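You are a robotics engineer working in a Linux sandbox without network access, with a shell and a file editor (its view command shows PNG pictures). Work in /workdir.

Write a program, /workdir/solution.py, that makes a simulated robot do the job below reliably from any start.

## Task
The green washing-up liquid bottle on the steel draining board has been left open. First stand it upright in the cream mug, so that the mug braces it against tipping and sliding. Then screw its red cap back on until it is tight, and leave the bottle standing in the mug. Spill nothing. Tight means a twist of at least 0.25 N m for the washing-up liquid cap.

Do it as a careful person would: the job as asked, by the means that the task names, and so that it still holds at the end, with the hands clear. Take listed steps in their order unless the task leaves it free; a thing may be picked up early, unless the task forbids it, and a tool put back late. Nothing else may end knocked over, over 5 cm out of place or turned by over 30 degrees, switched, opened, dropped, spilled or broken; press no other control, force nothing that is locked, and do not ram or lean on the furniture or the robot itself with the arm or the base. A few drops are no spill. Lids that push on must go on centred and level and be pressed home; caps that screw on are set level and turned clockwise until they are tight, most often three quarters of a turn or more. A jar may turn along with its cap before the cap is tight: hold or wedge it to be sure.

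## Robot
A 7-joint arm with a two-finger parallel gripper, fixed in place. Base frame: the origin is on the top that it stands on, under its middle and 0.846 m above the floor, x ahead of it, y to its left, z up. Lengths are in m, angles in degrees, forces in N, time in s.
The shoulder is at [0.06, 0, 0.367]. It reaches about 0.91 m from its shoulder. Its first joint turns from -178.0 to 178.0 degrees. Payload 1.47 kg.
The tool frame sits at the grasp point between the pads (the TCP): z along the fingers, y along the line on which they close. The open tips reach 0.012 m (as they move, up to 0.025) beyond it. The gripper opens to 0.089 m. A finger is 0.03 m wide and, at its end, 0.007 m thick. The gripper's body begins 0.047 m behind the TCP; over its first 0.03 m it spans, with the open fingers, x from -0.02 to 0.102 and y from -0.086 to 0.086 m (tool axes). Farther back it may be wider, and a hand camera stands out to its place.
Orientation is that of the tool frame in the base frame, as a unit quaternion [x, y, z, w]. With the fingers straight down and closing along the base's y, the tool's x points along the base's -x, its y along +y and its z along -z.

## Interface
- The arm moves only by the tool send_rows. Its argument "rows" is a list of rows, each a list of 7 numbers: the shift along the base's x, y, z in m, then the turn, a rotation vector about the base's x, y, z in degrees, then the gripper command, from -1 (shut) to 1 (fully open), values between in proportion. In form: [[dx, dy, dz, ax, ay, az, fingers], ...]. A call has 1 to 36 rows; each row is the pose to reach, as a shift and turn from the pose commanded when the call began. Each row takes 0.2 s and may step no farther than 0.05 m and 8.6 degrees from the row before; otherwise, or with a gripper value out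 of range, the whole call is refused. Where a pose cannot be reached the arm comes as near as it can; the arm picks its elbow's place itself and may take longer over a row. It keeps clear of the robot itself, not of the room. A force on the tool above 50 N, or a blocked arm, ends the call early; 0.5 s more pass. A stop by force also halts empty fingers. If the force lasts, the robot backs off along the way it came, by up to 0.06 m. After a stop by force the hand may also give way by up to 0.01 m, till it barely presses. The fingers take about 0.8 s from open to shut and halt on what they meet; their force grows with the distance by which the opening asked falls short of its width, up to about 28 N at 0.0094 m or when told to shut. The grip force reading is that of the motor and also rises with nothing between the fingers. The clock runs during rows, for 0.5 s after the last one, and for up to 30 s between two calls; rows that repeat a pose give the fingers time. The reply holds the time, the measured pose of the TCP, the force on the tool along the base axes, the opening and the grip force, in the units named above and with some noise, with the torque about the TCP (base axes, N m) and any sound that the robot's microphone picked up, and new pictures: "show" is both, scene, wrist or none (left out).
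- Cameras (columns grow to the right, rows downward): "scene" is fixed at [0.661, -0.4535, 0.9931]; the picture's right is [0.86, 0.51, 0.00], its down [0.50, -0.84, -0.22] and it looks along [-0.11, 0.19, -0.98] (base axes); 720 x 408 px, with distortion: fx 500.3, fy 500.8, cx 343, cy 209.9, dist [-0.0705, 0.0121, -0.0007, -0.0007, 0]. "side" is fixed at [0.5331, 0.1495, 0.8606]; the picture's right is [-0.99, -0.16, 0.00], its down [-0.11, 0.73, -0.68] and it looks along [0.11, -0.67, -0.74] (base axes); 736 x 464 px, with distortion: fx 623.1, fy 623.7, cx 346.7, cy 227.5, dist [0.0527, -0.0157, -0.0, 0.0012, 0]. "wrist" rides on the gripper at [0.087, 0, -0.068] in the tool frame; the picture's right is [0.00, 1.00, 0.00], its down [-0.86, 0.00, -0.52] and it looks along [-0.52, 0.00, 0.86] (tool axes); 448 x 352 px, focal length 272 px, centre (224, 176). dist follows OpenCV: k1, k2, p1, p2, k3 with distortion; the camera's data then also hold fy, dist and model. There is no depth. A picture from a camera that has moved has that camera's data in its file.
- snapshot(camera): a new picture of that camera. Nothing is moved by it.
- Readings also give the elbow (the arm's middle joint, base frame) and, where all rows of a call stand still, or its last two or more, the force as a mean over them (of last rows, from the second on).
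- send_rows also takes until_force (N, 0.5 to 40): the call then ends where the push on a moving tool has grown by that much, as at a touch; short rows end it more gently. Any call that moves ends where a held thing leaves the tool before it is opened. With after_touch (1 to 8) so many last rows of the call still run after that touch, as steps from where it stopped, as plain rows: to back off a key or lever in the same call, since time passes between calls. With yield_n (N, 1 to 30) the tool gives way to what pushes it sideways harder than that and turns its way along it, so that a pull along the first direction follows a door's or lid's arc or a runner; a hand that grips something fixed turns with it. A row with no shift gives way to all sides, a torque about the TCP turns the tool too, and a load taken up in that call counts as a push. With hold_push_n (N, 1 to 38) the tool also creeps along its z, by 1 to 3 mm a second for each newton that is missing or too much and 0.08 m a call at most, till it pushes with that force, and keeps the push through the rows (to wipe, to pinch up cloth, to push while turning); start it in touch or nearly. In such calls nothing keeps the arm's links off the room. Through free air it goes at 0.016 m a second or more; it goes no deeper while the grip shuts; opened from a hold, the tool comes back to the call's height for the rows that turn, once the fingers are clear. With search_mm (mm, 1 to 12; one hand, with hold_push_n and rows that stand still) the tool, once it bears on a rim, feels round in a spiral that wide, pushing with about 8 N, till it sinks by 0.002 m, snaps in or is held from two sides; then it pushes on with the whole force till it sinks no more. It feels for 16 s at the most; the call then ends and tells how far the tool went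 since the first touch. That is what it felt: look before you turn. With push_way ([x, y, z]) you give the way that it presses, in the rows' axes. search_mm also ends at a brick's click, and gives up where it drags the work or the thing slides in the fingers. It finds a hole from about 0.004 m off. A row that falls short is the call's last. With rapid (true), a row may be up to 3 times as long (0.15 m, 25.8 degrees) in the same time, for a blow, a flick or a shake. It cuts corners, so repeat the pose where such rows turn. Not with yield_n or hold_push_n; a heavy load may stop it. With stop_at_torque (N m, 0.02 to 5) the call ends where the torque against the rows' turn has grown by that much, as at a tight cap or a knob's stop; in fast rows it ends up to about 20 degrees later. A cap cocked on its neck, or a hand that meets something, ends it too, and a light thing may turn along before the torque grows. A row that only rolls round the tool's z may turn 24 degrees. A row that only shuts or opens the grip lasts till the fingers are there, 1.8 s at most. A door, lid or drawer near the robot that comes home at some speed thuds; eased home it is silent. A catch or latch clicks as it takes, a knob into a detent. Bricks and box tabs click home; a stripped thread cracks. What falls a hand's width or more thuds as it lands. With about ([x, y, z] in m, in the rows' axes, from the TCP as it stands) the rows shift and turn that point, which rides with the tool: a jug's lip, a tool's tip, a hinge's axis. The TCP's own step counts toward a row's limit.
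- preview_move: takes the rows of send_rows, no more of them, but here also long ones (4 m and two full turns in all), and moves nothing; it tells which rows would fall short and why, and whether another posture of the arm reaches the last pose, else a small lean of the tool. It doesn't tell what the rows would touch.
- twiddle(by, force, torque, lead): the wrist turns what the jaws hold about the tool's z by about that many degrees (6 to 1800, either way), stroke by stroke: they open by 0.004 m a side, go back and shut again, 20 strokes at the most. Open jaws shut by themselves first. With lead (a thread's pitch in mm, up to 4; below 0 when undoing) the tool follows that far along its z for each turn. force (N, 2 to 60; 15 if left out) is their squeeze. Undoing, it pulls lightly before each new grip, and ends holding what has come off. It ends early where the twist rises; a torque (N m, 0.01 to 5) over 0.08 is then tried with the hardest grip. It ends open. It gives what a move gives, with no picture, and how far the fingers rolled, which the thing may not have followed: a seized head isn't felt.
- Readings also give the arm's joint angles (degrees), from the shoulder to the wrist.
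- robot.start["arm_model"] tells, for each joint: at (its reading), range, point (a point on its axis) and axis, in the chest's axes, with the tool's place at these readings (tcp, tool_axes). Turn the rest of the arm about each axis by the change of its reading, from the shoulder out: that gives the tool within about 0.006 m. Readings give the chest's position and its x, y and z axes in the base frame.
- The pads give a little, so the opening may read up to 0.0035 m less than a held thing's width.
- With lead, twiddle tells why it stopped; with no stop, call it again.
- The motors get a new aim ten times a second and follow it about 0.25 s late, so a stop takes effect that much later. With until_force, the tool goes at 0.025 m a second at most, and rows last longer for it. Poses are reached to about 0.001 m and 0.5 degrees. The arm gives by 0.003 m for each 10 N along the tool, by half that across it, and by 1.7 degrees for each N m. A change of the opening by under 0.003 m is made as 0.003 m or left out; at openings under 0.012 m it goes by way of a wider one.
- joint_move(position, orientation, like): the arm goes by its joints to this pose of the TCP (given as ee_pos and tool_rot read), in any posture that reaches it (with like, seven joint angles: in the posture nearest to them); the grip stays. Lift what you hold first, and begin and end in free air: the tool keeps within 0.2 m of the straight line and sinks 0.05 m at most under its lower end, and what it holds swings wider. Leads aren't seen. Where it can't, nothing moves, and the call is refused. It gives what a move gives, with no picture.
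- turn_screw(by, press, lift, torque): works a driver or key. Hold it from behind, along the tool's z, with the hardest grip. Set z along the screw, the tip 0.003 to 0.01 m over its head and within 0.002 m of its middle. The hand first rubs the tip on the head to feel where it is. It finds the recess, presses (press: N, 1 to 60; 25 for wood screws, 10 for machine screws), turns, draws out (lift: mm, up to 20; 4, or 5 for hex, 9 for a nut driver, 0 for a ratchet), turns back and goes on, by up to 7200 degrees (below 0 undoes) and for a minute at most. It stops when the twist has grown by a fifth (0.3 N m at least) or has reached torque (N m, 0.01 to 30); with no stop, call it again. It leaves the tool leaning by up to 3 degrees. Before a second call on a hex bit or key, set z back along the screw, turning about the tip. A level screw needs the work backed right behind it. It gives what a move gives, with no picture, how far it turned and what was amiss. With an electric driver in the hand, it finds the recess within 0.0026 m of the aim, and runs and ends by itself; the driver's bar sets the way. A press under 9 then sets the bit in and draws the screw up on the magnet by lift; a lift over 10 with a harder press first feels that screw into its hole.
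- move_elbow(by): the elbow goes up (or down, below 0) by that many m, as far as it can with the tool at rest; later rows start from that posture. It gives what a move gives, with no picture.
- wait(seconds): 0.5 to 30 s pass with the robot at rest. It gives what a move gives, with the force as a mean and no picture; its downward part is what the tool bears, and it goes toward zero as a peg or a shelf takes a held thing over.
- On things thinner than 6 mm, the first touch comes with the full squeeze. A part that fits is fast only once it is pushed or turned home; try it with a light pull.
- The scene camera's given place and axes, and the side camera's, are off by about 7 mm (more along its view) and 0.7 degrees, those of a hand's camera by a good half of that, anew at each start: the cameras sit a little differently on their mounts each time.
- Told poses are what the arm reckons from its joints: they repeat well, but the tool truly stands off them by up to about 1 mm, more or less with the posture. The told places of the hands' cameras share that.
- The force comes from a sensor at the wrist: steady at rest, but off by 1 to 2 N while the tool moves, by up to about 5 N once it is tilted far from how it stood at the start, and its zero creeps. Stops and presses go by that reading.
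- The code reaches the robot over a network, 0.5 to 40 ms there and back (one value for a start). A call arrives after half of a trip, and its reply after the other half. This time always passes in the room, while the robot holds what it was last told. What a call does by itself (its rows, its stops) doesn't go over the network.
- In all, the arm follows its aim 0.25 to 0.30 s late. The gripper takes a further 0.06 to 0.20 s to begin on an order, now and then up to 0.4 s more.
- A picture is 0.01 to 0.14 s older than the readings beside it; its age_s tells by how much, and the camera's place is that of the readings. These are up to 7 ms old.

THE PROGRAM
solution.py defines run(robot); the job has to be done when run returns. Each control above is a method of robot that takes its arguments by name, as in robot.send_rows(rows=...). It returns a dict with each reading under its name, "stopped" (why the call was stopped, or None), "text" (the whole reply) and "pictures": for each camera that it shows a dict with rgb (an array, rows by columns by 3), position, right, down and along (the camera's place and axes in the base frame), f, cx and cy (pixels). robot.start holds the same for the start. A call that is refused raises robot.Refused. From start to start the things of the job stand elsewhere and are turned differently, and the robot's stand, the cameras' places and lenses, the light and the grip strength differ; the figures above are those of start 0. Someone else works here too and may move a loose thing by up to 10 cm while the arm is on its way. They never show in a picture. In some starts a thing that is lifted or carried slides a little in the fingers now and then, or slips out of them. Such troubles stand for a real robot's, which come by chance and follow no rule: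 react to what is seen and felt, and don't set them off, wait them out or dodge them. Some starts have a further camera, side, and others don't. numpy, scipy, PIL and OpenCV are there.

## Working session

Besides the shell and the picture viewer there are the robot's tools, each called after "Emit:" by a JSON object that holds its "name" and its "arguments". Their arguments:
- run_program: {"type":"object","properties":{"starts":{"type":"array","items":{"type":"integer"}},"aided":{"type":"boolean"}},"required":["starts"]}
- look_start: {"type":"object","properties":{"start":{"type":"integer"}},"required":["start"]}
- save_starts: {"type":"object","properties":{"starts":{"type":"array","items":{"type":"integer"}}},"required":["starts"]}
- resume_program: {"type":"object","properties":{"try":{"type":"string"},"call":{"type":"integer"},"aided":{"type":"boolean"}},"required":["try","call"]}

Start 0 reads:
t: 0.0
ee_pos: [0.4499, -0.1082, 0.3765]
tool_rot: [0.001, 1.0, 0.0, 0.001]
ft_force: [0.0, 0.0, 0.0]
wrist_torque: [0.0, 0.0, 0.0]
width: 0.0888
grip_force: 0.0
joint angles: [-42.5, -15.6, 24.1, 123.5, 6.8, 70.9, 158.7]
elbow: [0.05, 0.0381, 0.6621]
chest position: [-0.0001, 0.0001, 0.3671]
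chest axes: [[1.0, 0.0, 0.0], [0.0, 1.0, 0.0], [0.0, 0.0, 1.0]]
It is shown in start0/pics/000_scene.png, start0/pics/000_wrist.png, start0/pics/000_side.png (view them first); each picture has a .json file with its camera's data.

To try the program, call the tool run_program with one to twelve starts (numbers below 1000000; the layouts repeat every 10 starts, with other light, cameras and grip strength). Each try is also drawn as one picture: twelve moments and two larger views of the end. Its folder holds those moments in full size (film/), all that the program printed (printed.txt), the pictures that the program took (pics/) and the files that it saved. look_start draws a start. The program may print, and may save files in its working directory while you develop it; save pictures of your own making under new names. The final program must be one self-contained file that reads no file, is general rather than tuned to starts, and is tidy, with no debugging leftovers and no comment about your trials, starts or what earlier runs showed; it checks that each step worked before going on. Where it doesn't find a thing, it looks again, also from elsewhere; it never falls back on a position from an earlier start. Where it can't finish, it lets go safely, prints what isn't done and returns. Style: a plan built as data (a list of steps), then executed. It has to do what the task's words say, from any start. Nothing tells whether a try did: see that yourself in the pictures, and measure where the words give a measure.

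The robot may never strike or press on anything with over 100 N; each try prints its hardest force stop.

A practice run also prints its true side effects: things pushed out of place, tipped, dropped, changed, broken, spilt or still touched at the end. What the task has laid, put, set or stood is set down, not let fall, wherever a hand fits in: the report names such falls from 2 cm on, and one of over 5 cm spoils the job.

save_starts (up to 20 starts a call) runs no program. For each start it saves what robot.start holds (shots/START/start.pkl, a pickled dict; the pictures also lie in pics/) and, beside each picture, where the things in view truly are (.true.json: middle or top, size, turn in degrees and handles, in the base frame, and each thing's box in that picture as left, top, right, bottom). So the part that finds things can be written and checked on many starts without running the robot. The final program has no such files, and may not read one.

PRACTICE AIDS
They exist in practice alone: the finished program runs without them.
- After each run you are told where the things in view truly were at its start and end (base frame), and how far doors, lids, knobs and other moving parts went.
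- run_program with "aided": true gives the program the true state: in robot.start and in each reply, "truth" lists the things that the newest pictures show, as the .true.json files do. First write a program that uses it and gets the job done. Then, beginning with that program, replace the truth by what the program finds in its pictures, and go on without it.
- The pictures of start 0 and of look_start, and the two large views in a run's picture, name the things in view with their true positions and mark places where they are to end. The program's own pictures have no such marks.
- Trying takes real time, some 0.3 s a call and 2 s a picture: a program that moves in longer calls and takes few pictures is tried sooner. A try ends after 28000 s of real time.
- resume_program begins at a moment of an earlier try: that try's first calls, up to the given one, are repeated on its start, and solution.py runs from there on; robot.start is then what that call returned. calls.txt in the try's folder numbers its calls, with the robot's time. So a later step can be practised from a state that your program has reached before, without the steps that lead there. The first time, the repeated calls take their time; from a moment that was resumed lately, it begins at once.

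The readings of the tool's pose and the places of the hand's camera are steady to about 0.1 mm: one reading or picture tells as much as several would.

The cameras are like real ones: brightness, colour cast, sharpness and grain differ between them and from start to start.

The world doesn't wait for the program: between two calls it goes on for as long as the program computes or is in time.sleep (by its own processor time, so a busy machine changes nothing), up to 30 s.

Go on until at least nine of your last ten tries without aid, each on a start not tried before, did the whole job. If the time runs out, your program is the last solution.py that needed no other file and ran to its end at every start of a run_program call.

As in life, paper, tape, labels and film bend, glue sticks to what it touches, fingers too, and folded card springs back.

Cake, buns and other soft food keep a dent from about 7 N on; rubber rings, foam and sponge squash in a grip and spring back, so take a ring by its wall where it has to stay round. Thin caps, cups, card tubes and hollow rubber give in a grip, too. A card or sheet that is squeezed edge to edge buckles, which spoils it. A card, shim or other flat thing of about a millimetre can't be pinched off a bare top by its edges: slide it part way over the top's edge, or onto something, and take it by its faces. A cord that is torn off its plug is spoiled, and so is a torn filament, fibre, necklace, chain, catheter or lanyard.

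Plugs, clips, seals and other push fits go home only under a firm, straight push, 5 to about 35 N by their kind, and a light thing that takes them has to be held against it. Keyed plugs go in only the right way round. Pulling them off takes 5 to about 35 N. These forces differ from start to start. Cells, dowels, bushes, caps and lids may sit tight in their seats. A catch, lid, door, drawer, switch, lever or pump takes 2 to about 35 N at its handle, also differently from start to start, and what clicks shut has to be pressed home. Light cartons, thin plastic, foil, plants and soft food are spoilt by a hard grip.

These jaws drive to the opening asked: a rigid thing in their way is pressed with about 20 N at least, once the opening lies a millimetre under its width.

```bash
cd /workdir; ls -laR . | head -50; cat start0/pics/*.json; nproc; free -g; python3 -c "import cv2, scipy, numpy; print(cv2.__version__, scipy.__version__, numpy.__version__)"
```

```text
.:
total 16
drwxr-xr-x  4 agent agent 4096 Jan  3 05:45 .
drwxr-xr-x 22 root  root  4096 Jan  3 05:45 ..
drwxr-xr-x  2 agent agent 4096 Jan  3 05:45 pics
drwxr-xr-x  3 agent agent 4096 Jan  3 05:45 start0

./pics:
total 8
drwxr-xr-x 2 agent agent 4096 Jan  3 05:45 .
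drwxr-xr-x 4 agent agent 4096 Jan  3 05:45 ..

./start0:
total 12
drwxr-xr-x 3 agent agent 4096 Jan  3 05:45 .
drwxr-xr-x 4 agent agent 4096 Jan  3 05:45 ..
drwxr-xr-x 2 agent agent 4096 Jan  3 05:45 pics

./start0/pics:
total 1044
drwxr-xr-x 2 agent agent   4096 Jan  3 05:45 .
drwxr-xr-x 3 agent agent   4096 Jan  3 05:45 ..
-rw-r--r-- 1 agent agent    275 Jan  1  1970 000_scene.json
-rw-r--r-- 1 agent agent 414220 Jan  1  1970 000_scene.png
-rw-r--r-- 1 agent agent    275 Jan  1  1970 000_side.json
-rw-r--r-- 1 agent agent 416672 Jan  1  1970 000_side.png
-rw-r--r-- 1 agent agent    193 Jan  1  1970 000_wrist.json
-rw-r--r-- 1 agent agent 209277 Jan  1  1970 000_wrist.png
{"position": [0.661, -0.4535, 0.9931], "right": [0.86, 0.5103, 0.0], "down": [0.4977, -0.8387, -0.2211], "along": [-0.1128, 0.1902, -0.9752], "f": 500.3, "cx": 343.0, "cy": 209.9, "fy": 500.8, "dist": [-0.0705, 0.0121, -0.0007, -0.0007, 0], "model": "radial", "age_s": 0.025}{"position": [0.5331, 0.1495, 0.8606], "right": [-0.9878, -0.1555, 0.0], "down": [-0.1144, 0.7265, -0.6776], "along": [0.1054, -0.6694, -0.7354], "f": 623.1, "cx": 346.7, "cy": 227.5, "fy": 623.7, "dist": [0.0527, -0.0157, -0.0, 0.0012, 0], "model": "radial", "age_s": 0.017}{"position": [0.3649, -0.1078, 0.445], "right": [-0.0, 1.0, 0.0005], "down": [0.8546, -0.0002, 0.5193], "along": [0.5193, 0.0004, -0.8546], "f": 271.8, "cx": 224.0, "cy": 176.0, "age_s": 0.014}2
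               total        used        free      shared  buff/cache   available
Mem:               3           0           3           0           0           3
Swap:              0           0           0
4.12.0 1.16.1 2.3.5
```

View /workdir/start0/pics/000_scene.png

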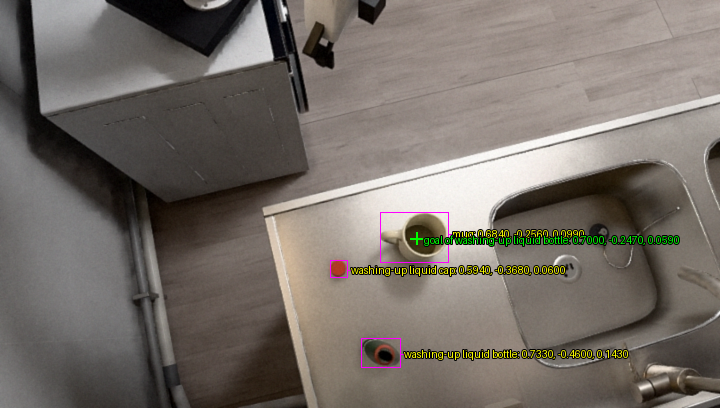

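View /workdir/start0/pics/000_wrist.png

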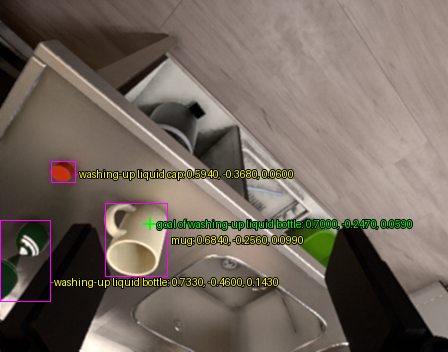

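View /workdir/start0/pics/000_side.png

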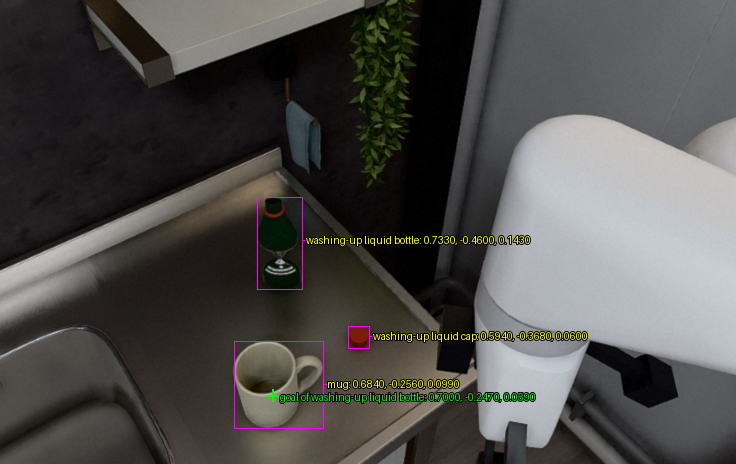

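Emit:
{"name": "save_starts", "arguments": {"starts": [0,1,2,3,4,5,6,7,8,9,10,11,12,13,14,15,16,17,18,19]}}

```text
shots/0: start.pkl, pics/000_scene.true.json, pics/000_wrist.true.json, pics/000_side.true.json
shots/1: start.pkl, pics/000_scene.true.json, pics/000_wrist.true.json, pics/000_side.true.json
shots/2: start.pkl, pics/000_scene.true.json, pics/000_wrist.true.json, pics/000_side.true.json
shots/3: start.pkl, pics/000_scene.true.json, pics/000_wrist.true.json, pics/000_side.true.json
shots/4: start.pkl, pics/000_scene.true.json, pics/000_wrist.true.json, pics/000_side.true.json
shots/5: start.pkl, pics/000_scene.true.json, pics/000_wrist.true.json, pics/000_side.true.json
shots/6: start.pkl, pics/000_scene.true.json, pics/000_wrist.true.json, pics/000_side.true.json
shots/7: start.pkl, pics/000_scene.true.json, pics/000_wrist.true.json, pics/000_side.true.json
shots/8: start.pkl, pics/000_scene.true.json, pics/000_wrist.true.json, pics/000_side.true.json
shots/9: start.pkl, pics/000_scene.true.json, pics/000_wrist.true.json, pics/000_side.true.json
shots/10: start.pkl, pics/000_scene.true.json, pics/000_wrist.true.json, pics/000_side.true.json
shots/11: start.pkl, pics/000_scene.true.json, pics/000_wrist.true.json, pics/000_side.true.json
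shots/12: start.pkl, pics/000_scene.true.json, pics/000_wrist.true.json, pics/000_side.true.json
shots/13: start.pkl, pics/000_scene.true.json, pics/000_wrist.true.json, pics/000_side.true.json
shots/14: start.pkl, pics/000_scene.true.json, pics/000_wrist.true.json, pics/000_side.true.json
shots/15: start.pkl, pics/000_scene.true.json, pics/000_wrist.true.json, pics/000_side.true.json
shots/16: start.pkl, pics/000_scene.true.json, pics/000_wrist.true.json, pics/000_side.true.json
shots/17: start.pkl, pics/000_scene.true.json, pics/000_wrist.true.json, pics/000_side.true.json
shots/18: start.pkl, pics/000_scene.true.json, pics/000_wrist.true.json, pics/000_side.true.json
shots/19: start.pkl, pics/000_scene.true.json, pics/000_wrist.true.json, pics/000_side.true.json
```

```bash
cd /workdir; ls shots/0 shots/0/pics; cat shots/0/pics/000_scene.true.json; echo; python3 -c "
import pickle, numpy as np
d=pickle.load(open('shots/0/start.pkl','rb'))
for k,v in d.items():
    if k=='pictures':
        for c,p in v.items(): print(c,{a:(b.shape if a=='rgb' else b) for a,b in p.items()})
    else: print(k,repr(v))
"
python3 -c "
import json,pickle
for s in range(20):
    t=json.load(open(f'shots/{s}/pics/000_scene.true.json'))
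    d=pickle.load(open(f'shots/{s}/start.pkl','rb'))
    print(s,d['ee_pos'],d['tool_rot'],list(d['pictures']))
    for c in ('scene','side'):
        if c in d['pictures']:
            p=d['pictures'][c];print('   ',c,p['position'],p['along'],p['f'],p['rgb'].shape)
    for o in (t if isinstance(t,list) else t['things']): print('    ',o)
"
```

```text
shots/0:
pics
start.pkl

shots/0/pics:
000_scene.json
000_scene.png
000_scene.true.json
000_side.json
000_side.png
000_side.true.json
000_wrist.json
000_wrist.png
000_wrist.true.json
{"time_s": 0.0, "things": [{"name": "washing-up liquid bottle", "centre": [0.733, -0.46, 0.143], "size": [0.062, 0.038, 0.183], "yaw": -173.0, "tilt": 0, "foot_top_z": [0.052, 0.235], "box": [361, 338, 400, 367]}, {"name": "china mug", "top": [0.7, -0.247, 0.059], "size": [0.051, 0.051], "yaw": -152.0}, {"name": "mug", "centre": [0.684, -0.256, 0.099], "size": [0.116, 0.078, 0.095], "yaw": -152.0, "tilt": 0, "foot_top_z": [0.052, 0.147], "handles": [[0.637, -0.281, 0.107]], "box": [380, 212, 448, 262]}, {"name": "washing-up liquid cap", "centre": [0.594, -0.368, 0.06], "size": [0.03, 0.03, 0.016], "yaw": 135.0, "tilt": 0, "foot_top_z": [0.052, 0.068], "box": [330, 260, 347, 277]}]}
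stopped None
text 't: 0.0\nee_pos: [0.4499, -0.1082, 0.3765]\ntool_rot: [0.001, 1.0, 0.0, 0.001]\nft_force: [0.0, 0.0, 0.0]\nwrist_torque: [0.0, 0.0, 0.0]\nwidth: 0.0888\ngrip_force: 0.0\njoint angles: [-42.5, -15.6, 24.1, 123.5, 6.8, 70.9, 158.7]\nelbow: [0.05, 0.0381, 0.6621]\nchest position: [-0.0001, 0.0001, 0.3671]\nchest axes: [[1.0, 0.0, 0.0], [0.0, 1.0, 0.0], [0.0, 0.0, 1.0]]'
t 0.0
ee_pos [0.4499, -0.1082, 0.3765]
tool_rot [0.001, 1.0, 0.0, 0.001]
ft_force [0.0, 0.0, 0.0]
wrist_torque [0.0, 0.0, 0.0]
width 0.0888
grip_force 0.0
joint angles [-42.5, -15.6, 24.1, 123.5, 6.8, 70.9, 158.7]
elbow [0.05, 0.0381, 0.6621]
chest position [-0.0001, 0.0001, 0.3671]
chest axes [[1.0, 0.0, 0.0], [0.0, 1.0, 0.0], [0.0, 0.0, 1.0]]
scene {'position': array([ 0.661 , -0.4535,  0.9931]), 'right': array([0.86  , 0.5103, 0.    ]), 'down': array([ 0.4977, -0.8387, -0.2211]), 'along': array([-0.1128,  0.1902, -0.9752]), 'f': 500.3, 'cx': 343.0, 'cy': 209.9, 'fy': 500.8, 'dist': array([-0.0705,  0.0121, -0.0007, -0.0007,  0.    ]), 'model': 'radial', 'age_s': 0.025, 'rgb': (408, 720, 3)}
wrist {'position': array([ 0.3649, -0.1078,  0.445 ]), 'right': array([-0.e+00,  1.e+00,  5.e-04]), 'down': array([ 8.546e-01, -2.000e-04,  5.193e-01]), 'along': array([ 5.193e-01,  4.000e-04, -8.546e-01]), 'f': 271.8, 'cx': 224.0, 'cy': 176.0, 'age_s': 0.014, 'rgb': (352, 448, 3)}
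side {'position': array([0.5331, 0.1495, 0.8606]), 'right': array([-0.9878, -0.1555,  0.    ]), 'down': array([-0.1144,  0.7265, -0.6776]), 'along': array([ 0.1054, -0.6694, -0.7354]), 'f': 623.1, 'cx': 346.7, 'cy': 227.5, 'fy': 623.7, 'dist': array([ 0.0527, -0.0157, -0.    ,  0.0012,  0.    ]), 'model': 'radial', 'age_s': 0.017, 'rgb': (464, 736, 3)}
arm_model {'at': [-42.45, -15.62, 24.1, 123.46, 6.76, 70.87, 158.7], 'range': [[-175.0, 175.0], [-116.0, 118.0], [-175.0, 175.0], [-3.0, 181.0], [-175.0, 175.0], [-95.0, 178.0], [-175.0, 175.0]], 'point': [[0.06, 0.0, 0.0], [0.06, 0.0, 0.0], [0.0018, 0.0533, 0.2822], [0.0503, 0.0379, 0.2951], [0.3786, -0.0806, 0.2563], [0.3786, -0.0806, 0.2563], [0.4496, -0.1082, 0.1594]], 'axis': [[0.0, 0.0, 1.0], [0.675, 0.7378, 0.0], [-0.1987, 0.1818, 0.9631], [0.3261, 0.9389, -0.11], [0.8806, -0.344, -0.3258], [0.3643, 0.9313, 0.0014], [0.0024, 0.0006, -1.0]], 'slides': [False, False, False, False, False, False, False], 'tcp': [0.4499, -0.1082, 0.0096], 'tool_axes': [[-1.0, 0.0011, -0.0024], [0.0011, 1.0, 0.0006], [0.0024, 0.0006, -1.0]]}
0 [0.4499, -0.1082, 0.3765] [0.001, 1.0, 0.0, 0.001] ['scene', 'wrist', 'side']
    scene [ 0.661  -0.4535  0.9931] [-0.1128  0.1902 -0.9752] 500.3 (408, 720, 3)
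    side [0.5331 0.1495 0.8606] [ 0.1054 -0.6694 -0.7354] 623.1 (464, 736, 3)
     {'name': 'washing-up liquid bottle', 'centre': [0.733, -0.46, 0.143], 'size': [0.062, 0.038, 0.183], 'yaw': -173.0, 'tilt': 0, 'foot_top_z': [0.052, 0.235], 'box': [361, 338, 400, 367]}
     {'name': 'china mug', 'top': [0.7, -0.247, 0.059], 'size': [0.051, 0.051], 'yaw': -152.0}
     {'name': 'mug', 'centre': [0.684, -0.256, 0.099], 'size': [0.116, 0.078, 0.095], 'yaw': -152.0, 'tilt': 0, 'foot_top_z': [0.052, 0.147], 'handles': [[0.637, -0.281, 0.107]], 'box': [380, 212, 448, 262]}
     {'name': 'washing-up liquid cap', 'centre': [0.594, -0.368, 0.06], 'size': [0.03, 0.03, 0.016], 'yaw': 135.0, 'tilt': 0, 'foot_top_z': [0.052, 0.068], 'box': [330, 260, 347, 277]}
1 [0.1933, -0.443, 0.4506] [-0.001, 1.0, 0.0, 0.0] ['scene', 'wrist', 'side']
    scene [ 0.7554 -0.4795  1.0612] [-0.2828  0.1665 -0.9446] 435.9 (408, 720, 3)
    side [0.5214 0.2239 0.8547] [-0.0409 -0.6779 -0.7341] 584.1 (464, 736, 3)
     {'name': 'washing-up liquid bottle', 'centre': [0.757, -0.431, 0.143], 'size': [0.062, 0.038, 0.183], 'yaw': -177.0, 'tilt': 0, 'foot_top_z': [0.052, 0.235], 'box': [356, 339, 382, 367]}
     {'name': 'china mug', 'top': [0.706, -0.178, 0.059], 'size': [0.051, 0.051], 'yaw': 69.0}
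2 [0.3468, -0.3062, 0.4498] [0.001, 1.0, 0.0, 0.0] ['scene', 'wrist', 'side']
    scene [0.5692 0.0679 1.0102] [-0.0022 -0.4143 -0.9101] 543.7 (408, 720, 3)
    side [1.637  0.2781 1.2616] [-0.6823 -0.3188 -0.6579] 634.3 (464, 736, 3)
     {'name': 'washing-up liquid bottle', 'centre': [0.614, -0.235, 0.143], 'size': [0.062, 0.038, 0.183], 'yaw': 144.0, 'tilt': 0, 'foot_top_z': [0.052, 0.235], 'box': [299, 235, 334, 288]}
     {'name': 'china mug', 'top': [0.792, -0.206, 0.059], 'size': [0.051, 0.051], 'yaw': -179.0}
3 [0.278, -0.2629, 0.3692] [0.0, 1.0, 0.0, 0.0] ['scene', 'wrist', 'side']
    scene [ 0.7965 -0.2939  1.3644] [-0.1642  0.0261 -0.9861] 543.7 (408, 720, 3)
    side [ 0.1599 -0.5778  0.8528] [ 0.5757  0.4521 -0.6813] 634.3 (464, 736, 3)
     {'name': 'washing-up liquid bottle', 'centre': [0.811, -0.323, 0.143], 'size': [0.062, 0.038, 0.183], 'yaw': 90.0, 'tilt': 0, 'foot_top_z': [0.052, 0.235], 'box': [317, 299, 346, 317]}
     {'name': 'china mug', 'top': [0.638, -0.242, 0.059], 'size': [0.051, 0.051], 'yaw': 166.0}
     {'name': 'mug', 'centre': [0.62, -0.237, 0.099], 'size': [0.116, 0.078, 0.095], 'yaw': 166.0, 'tilt': 0, 'foot_top_z': [0.052, 0.147], 'handles': [[0.569, -0.224, 0.107]], 'box': [338, 196, 373, 246]}
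4 [0.3876, -0.2272, 0.3876] [0.001, 1.0, 0.0, 0.0] ['scene', 'wrist', 'side']
    scene [ 0.7305 -0.5     0.9594] [-0.1643  0.2898 -0.9429] 529.4 (408, 720, 3)
    side [0.7527 0.3513 0.6386] [-0.233  -0.8386 -0.4924] 567.7 (464, 736, 3)
     {'name': 'washing-up liquid bottle', 'centre': [0.742, -0.437, 0.143], 'size': [0.062, 0.038, 0.183], 'yaw': 58.0, 'tilt': 0, 'foot_top_z': [0.052, 0.235], 'box': [352, 336, 391, 371]}
     {'name': 'china mug', 'top': [0.754, -0.209, 0.059], 'size': [0.051, 0.051], 'yaw': 145.0}
     {'name': 'washing-up liquid cap', 'centre': [0.629, -0.332, 0.06], 'size': [0.03, 0.03, 0.016], 'yaw': 135.0, 'tilt': 0, 'foot_top_z': [0.052, 0.068], 'box': [331, 261, 349, 280]}
5 [0.3536, -0.2982, 0.4069] [0.001, 1.0, 0.0, 0.0] ['scene', 'wrist', 'side']
    scene [ 0.6232 -0.345   1.3914] [-0.0028  0.102  -0.9948] 543.7 (408, 720, 3)
    side [0.7228 0.6887 0.8894] [-0.1068 -0.8337 -0.5418] 634.3 (464, 736, 3)
     {'name': 'washing-up liquid bottle', 'centre': [0.66, -0.39, 0.143], 'size': [0.062, 0.038, 0.183], 'yaw': 26.0, 'tilt': 0, 'foot_top_z': [0.052, 0.235], 'box': [347, 277, 374, 299]}
     {'name': 'china mug', 'top': [0.824, -0.17, 0.059], 'size': [0.051, 0.051], 'yaw': -44.0}
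     {'name': 'washing-up liquid cap', 'centre': [0.629, -0.332, 0.06], 'size': [0.03, 0.03, 0.016], 'yaw': 135.0, 'tilt': 0, 'foot_top_z': [0.052, 0.068], 'box': [341, 256, 354, 269]}
6 [0.4126, -0.2117, 0.3883] [-0.001, 1.0, 0.0, 0.0] ['scene', 'wrist', 'side']
    scene [ 0.7483 -0.3781  1.007 ] [-0.1859  0.0998 -0.9775] 455.7 (408, 720, 3)
    side [0.7026 0.2164 0.7971] [-0.1548 -0.714  -0.6828] 634.3 (464, 736, 3)
     {'name': 'washing-up liquid bottle', 'centre': [0.795, -0.409, 0.143], 'size': [0.062, 0.038, 0.183], 'yaw': 156.0, 'tilt': 0, 'foot_top_z': [0.052, 0.235], 'box': [335, 321, 356, 357]}
     {'name': 'china mug', 'top': [0.634, -0.247, 0.059], 'size': [0.051, 0.051], 'yaw': -67.0}
     {'name': 'mug', 'centre': [0.641, -0.263, 0.099], 'size': [0.116, 0.078, 0.095], 'yaw': -67.0, 'tilt': 0, 'foot_top_z': [0.052, 0.147], 'handles': [[0.663, -0.312, 0.107]], 'box': [355, 202, 402, 256]}
     {'name': 'washing-up liquid cap', 'centre': [0.594, -0.368, 0.06], 'size': [0.03, 0.03, 0.016], 'yaw': 135.0, 'tilt': 0, 'foot_top_z': [0.052, 0.068], 'box': [312, 231, 326, 247]}
7 [0.1455, -0.4288, 0.4249] [0.0, 1.0, 0.0, 0.0] ['scene', 'wrist', 'side']
    scene [ 0.6304 -0.5361  1.0516] [-0.223   0.1846 -0.9572] 487.6 (408, 720, 3)
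    side [0.4358 0.1746 0.83  ] [-0.0294 -0.7152 -0.6983] 597.0 (464, 736, 3)
     {'name': 'washing-up liquid bottle', 'centre': [0.648, -0.507, 0.143], 'size': [0.062, 0.038, 0.183], 'yaw': 50.0, 'tilt': 0, 'foot_top_z': [0.052, 0.235], 'box': [346, 344, 380, 366]}
     {'name': 'china mug', 'top': [0.648, -0.274, 0.059], 'size': [0.051, 0.051], 'yaw': 74.0}
8 [0.3778, -0.1887, 0.455] [0.0, 1.0, 0.001, -0.001] ['scene', 'wrist', 'side']
    scene [ 0.7001 -0.2556  1.0026] [-0.235   0.0279 -0.9716] 543.7 (408, 720, 3)
    side [0.6968 0.3776 0.7011] [-0.2029 -0.7927 -0.5749] 634.3 (464, 736, 3)
     {'name': 'washing-up liquid bottle', 'centre': [0.641, -0.24, 0.143], 'size': [0.062, 0.038, 0.183], 'yaw': 11.0, 'tilt': 0, 'foot_top_z': [0.052, 0.235], 'box': [328, 278, 355, 320]}
     {'name': 'china mug', 'top': [0.718, -0.18, 0.059], 'size': [0.051, 0.051], 'yaw': 31.0}
9 [0.4142, -0.1205, 0.4558] [0.0, 1.0, 0.0, 0.0] ['scene', 'wrist', 'side']
    scene [ 0.7264 -0.3166  0.9787] [-0.2451  0.109  -0.9633] 460.1 (408, 720, 3)
    side [ 0.0908 -0.4832  0.7403] [ 0.7146  0.3805 -0.587 ] 634.3 (464, 736, 3)
     {'name': 'washing-up liquid bottle', 'centre': [0.707, -0.379, 0.143], 'size': [0.062, 0.038, 0.183], 'yaw': -109.0, 'tilt': 0, 'foot_top_z': [0.052, 0.235], 'box': [285, 330, 324, 353]}
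     {'name': 'china mug', 'top': [0.674, -0.209, 0.059], 'size': [0.051, 0.051], 'yaw': 108.0}
10 [0.4553, -0.1229, 0.3992] [0.003, 1.0, 0.002, 0.001] ['scene', 'wrist', 'side']
    scene [ 0.7625 -0.4938  0.9652] [-0.2306  0.2697 -0.9349] 452.5 (408, 720, 3)
    side [0.751  0.5686 0.9096] [-0.1634 -0.8046 -0.5709] 634.3 (464, 736, 3)
     {'name': 'washing-up liquid bottle', 'centre': [0.733, -0.46, 0.143], 'size': [0.062, 0.038, 0.183], 'yaw': -173.0, 'tilt': 0, 'foot_top_z': [0.052, 0.235], 'box': [324, 338, 356, 368]}
     {'name': 'china mug', 'top': [0.7, -0.247, 0.059], 'size': [0.051, 0.051], 'yaw': -152.0}
     {'name': 'mug', 'centre': [0.684, -0.256, 0.099], 'size': [0.116, 0.078, 0.095], 'yaw': -152.0, 'tilt': 0, 'foot_top_z': [0.052, 0.147], 'handles': [[0.637, -0.281, 0.107]], 'box': [361, 232, 423, 283]}
     {'name': 'washing-up liquid cap', 'centre': [0.594, -0.368, 0.06], 'size': [0.03, 0.03, 0.016], 'yaw': 135.0, 'tilt': 0, 'foot_top_z': [0.052, 0.068], 'box': [312, 266, 327, 283]}
11 [0.3787, -0.2661, 0.3798] [0.0, 1.0, 0.0, 0.0] ['scene', 'wrist', 'side']
    scene [ 0.8332 -0.4656  1.3236] [-0.1991  0.1699 -0.9651] 543.7 (408, 720, 3)
    side [0.7766 0.2385 0.7789] [-0.2421 -0.6926 -0.6794] 571.2 (464, 736, 3)
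     {'name': 'washing-up liquid bottle', 'centre': [0.757, -0.431, 0.143], 'size': [0.062, 0.038, 0.183], 'yaw': -177.0, 'tilt': 0, 'foot_top_z': [0.052, 0.235], 'box': [322, 299, 346, 325]}
     {'name': 'china mug', 'top': [0.706, -0.178, 0.059], 'size': [0.051, 0.051], 'yaw': 69.0}
     {'name': 'washing-up liquid cap', 'centre': [0.594, -0.368, 0.06], 'size': [0.03, 0.03, 0.016], 'yaw': 135.0, 'tilt': 0, 'foot_top_z': [0.052, 0.068], 'box': [304, 237, 316, 250]}
     {'name': 'mug', 'centre': [0.712, -0.161, 0.099], 'size': [0.116, 0.078, 0.095], 'yaw': 69.0, 'tilt': 0, 'foot_top_z': [0.052, 0.147], 'handles': [[0.731, -0.111, 0.107]], 'box': [386, 202, 435, 244]}
12 [0.3857, 0.0678, 0.4311] [-0.001, 1.0, -0.001, 0.0] ['scene', 'wrist', 'side']
    scene [ 0.6896 -0.3511  1.0637] [-0.2184  0.2617 -0.9401] 462.1 (408, 720, 3)
    side [0.9249 0.4172 0.7083] [-0.478  -0.685  -0.5498] 634.3 (464, 736, 3)
     {'name': 'washing-up liquid bottle', 'centre': [0.614, -0.235, 0.143], 'size': [0.062, 0.038, 0.183], 'yaw': 144.0, 'tilt': 0, 'foot_top_z': [0.052, 0.235], 'box': [340, 279, 361, 316]}
     {'name': 'china mug', 'top': [0.792, -0.206, 0.059], 'size': [0.051, 0.051], 'yaw': -179.0}
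13 [0.4514, -0.2099, 0.4047] [0.0, 1.0, 0.0, 0.001] ['scene', 'wrist', 'side']
    scene [ 0.8277 -0.2644  1.3479] [-0.1952 -0.0245 -0.9805] 543.7 (408, 720, 3)
    side [ 0.2129 -0.5346  0.8672] [ 0.5323  0.4118 -0.7396] 634.3 (464, 736, 3)
     {'name': 'washing-up liquid bottle', 'centre': [0.811, -0.323, 0.143], 'size': [0.062, 0.038, 0.183], 'yaw': 90.0, 'tilt': 0, 'foot_top_z': [0.052, 0.235], 'box': [302, 302, 332, 321]}
     {'name': 'china mug', 'top': [0.638, -0.242, 0.059], 'size': [0.051, 0.051], 'yaw': 166.0}
     {'name': 'mug', 'centre': [0.62, -0.237, 0.099], 'size': [0.116, 0.078, 0.095], 'yaw': 166.0, 'tilt': 0, 'foot_top_z': [0.052, 0.147], 'handles': [[0.569, -0.224, 0.107]], 'box': [347, 209, 382, 259]}
     {'name': 'washing-up liquid cap', 'centre': [0.594, -0.368, 0.06], 'size': [0.03, 0.03, 0.016], 'yaw': 135.0, 'tilt': 0, 'foot_top_z': [0.052, 0.068], 'box': [307, 212, 320, 225]}
14 [0.3233, -0.3916, 0.4025] [0.0, 1.0, 0.0, 0.0] ['scene', 'wrist', 'side']
    scene [ 0.7142 -0.4886  1.0081] [-0.1138  0.2704 -0.956 ] 543.7 (408, 720, 3)
    side [0.4477 0.542  0.9463] [ 0.1409 -0.7946 -0.5905] 634.3 (464, 736, 3)
     {'name': 'washing-up liquid bottle', 'centre': [0.742, -0.437, 0.143], 'size': [0.062, 0.038, 0.183], 'yaw': 58.0, 'tilt': 0, 'foot_top_z': [0.052, 0.235], 'box': [356, 337, 394, 371]}
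     {'name': 'china mug', 'top': [0.754, -0.209, 0.059], 'size': [0.051, 0.051], 'yaw': 145.0}
15 [0.343, 0.1131, 0.4754] [0.0, 1.0, 0.0, 0.0] ['scene', 'wrist', 'side']
    scene [ 0.6363 -0.1512  1.0975] [-0.1577 -0.0093 -0.9874] 377.8 (408, 720, 3)
    side [0.8223 0.4487 0.8054] [-0.3723 -0.6939 -0.6163] 620.7 (464, 736, 3)
     {'name': 'washing-up liquid bottle', 'centre': [0.66, -0.39, 0.143], 'size': [0.062, 0.038, 0.183], 'yaw': 26.0, 'tilt': 0, 'foot_top_z': [0.052, 0.235], 'box': [232, 262, 262, 287]}
     {'name': 'china mug', 'top': [0.824, -0.17, 0.059], 'size': [0.051, 0.051], 'yaw': -44.0}
16 [0.3177, -0.0412, 0.4396] [-0.001, 1.0, 0.0, 0.0] ['scene', 'wrist', 'side']
    scene [ 0.7502 -0.3928  1.0377] [-0.2652  0.1639 -0.9502] 364.5 (408, 720, 3)
    side [0.6835 0.3538 0.7622] [-0.2172 -0.7798 -0.5872] 634.3 (464, 736, 3)
     {'name': 'washing-up liquid bottle', 'centre': [0.795, -0.409, 0.143], 'size': [0.062, 0.038, 0.183], 'yaw': 156.0, 'tilt': 0, 'foot_top_z': [0.052, 0.235], 'box': [337, 334, 354, 363]}
     {'name': 'china mug', 'top': [0.634, -0.247, 0.059], 'size': [0.051, 0.051], 'yaw': -67.0}
17 [0.3884, -0.0197, 0.3722] [0.0, 1.0, 0.0, 0.0] ['scene', 'wrist', 'side']
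    scene [ 0.6522 -0.4914  1.0113] [-0.1831  0.2716 -0.9448] 424.7 (408, 720, 3)
    side [0.7071 0.3163 0.7448] [-0.2995 -0.7663 -0.5685] 631.7 (464, 736, 3)
     {'name': 'washing-up liquid bottle', 'centre': [0.648, -0.507, 0.143], 'size': [0.062, 0.038, 0.183], 'yaw': 50.0, 'tilt': 0, 'foot_top_z': [0.052, 0.235], 'box': [318, 356, 350, 379]}
     {'name': 'china mug', 'top': [0.648, -0.274, 0.059], 'size': [0.051, 0.051], 'yaw': 74.0}
18 [0.458, 0.0215, 0.4317] [0.0, 1.0, 0.0, 0.0] ['scene', 'wrist', 'side']
    scene [ 0.6779 -0.2327  1.0215] [-0.1829 -0.0032 -0.9831] 543.7 (408, 720, 3)
    side [ 0.5015 -0.8365  0.6791] [ 0.0408  0.8308 -0.5551] 634.3 (464, 736, 3)
     {'name': 'washing-up liquid bottle', 'centre': [0.641, -0.24, 0.143], 'size': [0.062, 0.038, 0.183], 'yaw': 11.0, 'tilt': 0, 'foot_top_z': [0.052, 0.235], 'box': [324, 274, 350, 314]}
     {'name': 'china mug', 'top': [0.718, -0.18, 0.059], 'size': [0.051, 0.051], 'yaw': 31.0}
19 [0.33, -0.3041, 0.3661] [0.0, 1.0, 0.0, 0.0] ['scene', 'wrist', 'side']
    scene [ 0.7308 -0.0651  0.9388] [-0.2276 -0.3049 -0.9248] 543.7 (408, 720, 3)
    side [0.4961 0.6484 0.7992] [ 0.0621 -0.8722 -0.4853] 634.3 (464, 736, 3)
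     {'name': 'washing-up liquid bottle', 'centre': [0.707, -0.379, 0.143], 'size': [0.062, 0.038, 0.183], 'yaw': -109.0, 'tilt': 0, 'foot_top_z': [0.052, 0.235], 'box': [213, 225, 254, 287]}
     {'name': 'china mug', 'top': [0.674, -0.209, 0.059], 'size': [0.051, 0.051], 'yaw': 108.0}
     {'name': 'washing-up liquid cap', 'centre': [0.629, -0.332, 0.06], 'size': [0.03, 0.03, 0.016], 'yaw': 135.0, 'tilt': 0, 'foot_top_z': [0.052, 0.068], 'box': [287, 253, 306, 273]}
     {'name': 'mug', 'centre': [0.668, -0.192, 0.099], 'size': [0.116, 0.078, 0.095], 'yaw': 108.0, 'tilt': 0, 'foot_top_z': [0.052, 0.147], 'handles': [[0.652, -0.141, 0.107]], 'box': [289, 301, 360, 365]}
```

```bash
cd /workdir; mkdir -p v; cat > mont.py <<'E'
import cv2, numpy as np, sys
def mont(ims, cols, scale=1, labels=None):
    ims=[cv2.resize(i,None,fx=scale,fy=scale,interpolation=cv2.INTER_AREA if scale<1 else cv2.INTER_CUBIC) for i in ims]
    h=max(i.shape[0] for i in ims); w=max(i.shape[1] for i in ims)
    rows=(len(ims)+cols-1)//cols
    out=np.zeros((rows*h,cols*w,3),np.uint8)
    for k,i in enumerate(ims):
        r,c=divmod(k,cols); out[r*h:r*h+i.shape[0],c*w:c*w+i.shape[1]]=i
        if labels: cv2.putText(out,str(labels[k]),(c*w+4,r*h+16),0,0.5,(0,255,255),1)
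    return out
if __name__=='__main__':
    out,cols,scale=sys.argv[1],int(sys.argv[2]),float(sys.argv[3])
    fs=sys.argv[4:]
    cv2.imwrite(out,mont([cv2.imread(f) for f in fs],cols,scale,[f[-28:] for f in fs]))
E
python3 mont.py v/scene.png 3 0.9 shots/{0,1,2,3,4,5,6,7,8,9,15,19}/pics/000_scene.png
python3 mont.py v/side.png 3 0.85 shots/{0,1,2,3,4,5,6,7,8,9,12,18}/pics/000_side.png
python3 mont.py v/wrist.png 4 1 shots/{0,1,2,3,4,5,6,7,8,9,15,19}/pics/000_wrist.png
python3 -c "
import json,glob
for s in range(10):
    th={}
    for f in glob.glob(f'shots/{s}/pics/*.true.json')+glob.glob(f'shots/{s+10}/pics/*.true.json'):
        for o in json.load(open(f))['things']: th[o['name']]=o
    print(s,[(n,o.get('centre',o.get('top')),o.get('yaw')) for n,o in th.items() if n!='mug'])
"
```

```text
0 [('washing-up liquid bottle', [0.733, -0.46, 0.143], -173.0), ('china mug', [0.7, -0.247, 0.059], -152.0), ('washing-up liquid cap', [0.594, -0.368, 0.06], 135.0)]
1 [('washing-up liquid bottle', [0.757, -0.431, 0.143], -177.0), ('china mug', [0.706, -0.178, 0.059], 69.0), ('washing-up liquid cap', [0.594, -0.368, 0.06], 135.0)]
2 [('washing-up liquid bottle', [0.614, -0.235, 0.143], 144.0), ('china mug', [0.792, -0.206, 0.059], -179.0)]
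3 [('washing-up liquid bottle', [0.811, -0.323, 0.143], 90.0), ('china mug', [0.638, -0.242, 0.059], 166.0), ('washing-up liquid cap', [0.594, -0.368, 0.06], 135.0)]
4 [('washing-up liquid bottle', [0.742, -0.437, 0.143], 58.0), ('china mug', [0.754, -0.209, 0.059], 145.0), ('washing-up liquid cap', [0.629, -0.332, 0.06], 135.0)]
5 [('washing-up liquid bottle', [0.66, -0.39, 0.143], 26.0), ('china mug', [0.824, -0.17, 0.059], -44.0), ('washing-up liquid cap', [0.629, -0.332, 0.06], 135.0)]
6 [('washing-up liquid bottle', [0.795, -0.409, 0.143], 156.0), ('china mug', [0.634, -0.247, 0.059], -67.0), ('washing-up liquid cap', [0.594, -0.368, 0.06], 135.0)]
7 [('washing-up liquid bottle', [0.648, -0.507, 0.143], 50.0), ('china mug', [0.648, -0.274, 0.059], 74.0)]
8 [('washing-up liquid bottle', [0.641, -0.24, 0.143], 11.0), ('china mug', [0.718, -0.18, 0.059], 31.0)]
9 [('washing-up liquid bottle', [0.707, -0.379, 0.143], -109.0), ('china mug', [0.674, -0.209, 0.059], 108.0), ('washing-up liquid cap', [0.629, -0.332, 0.06], 135.0)]
```

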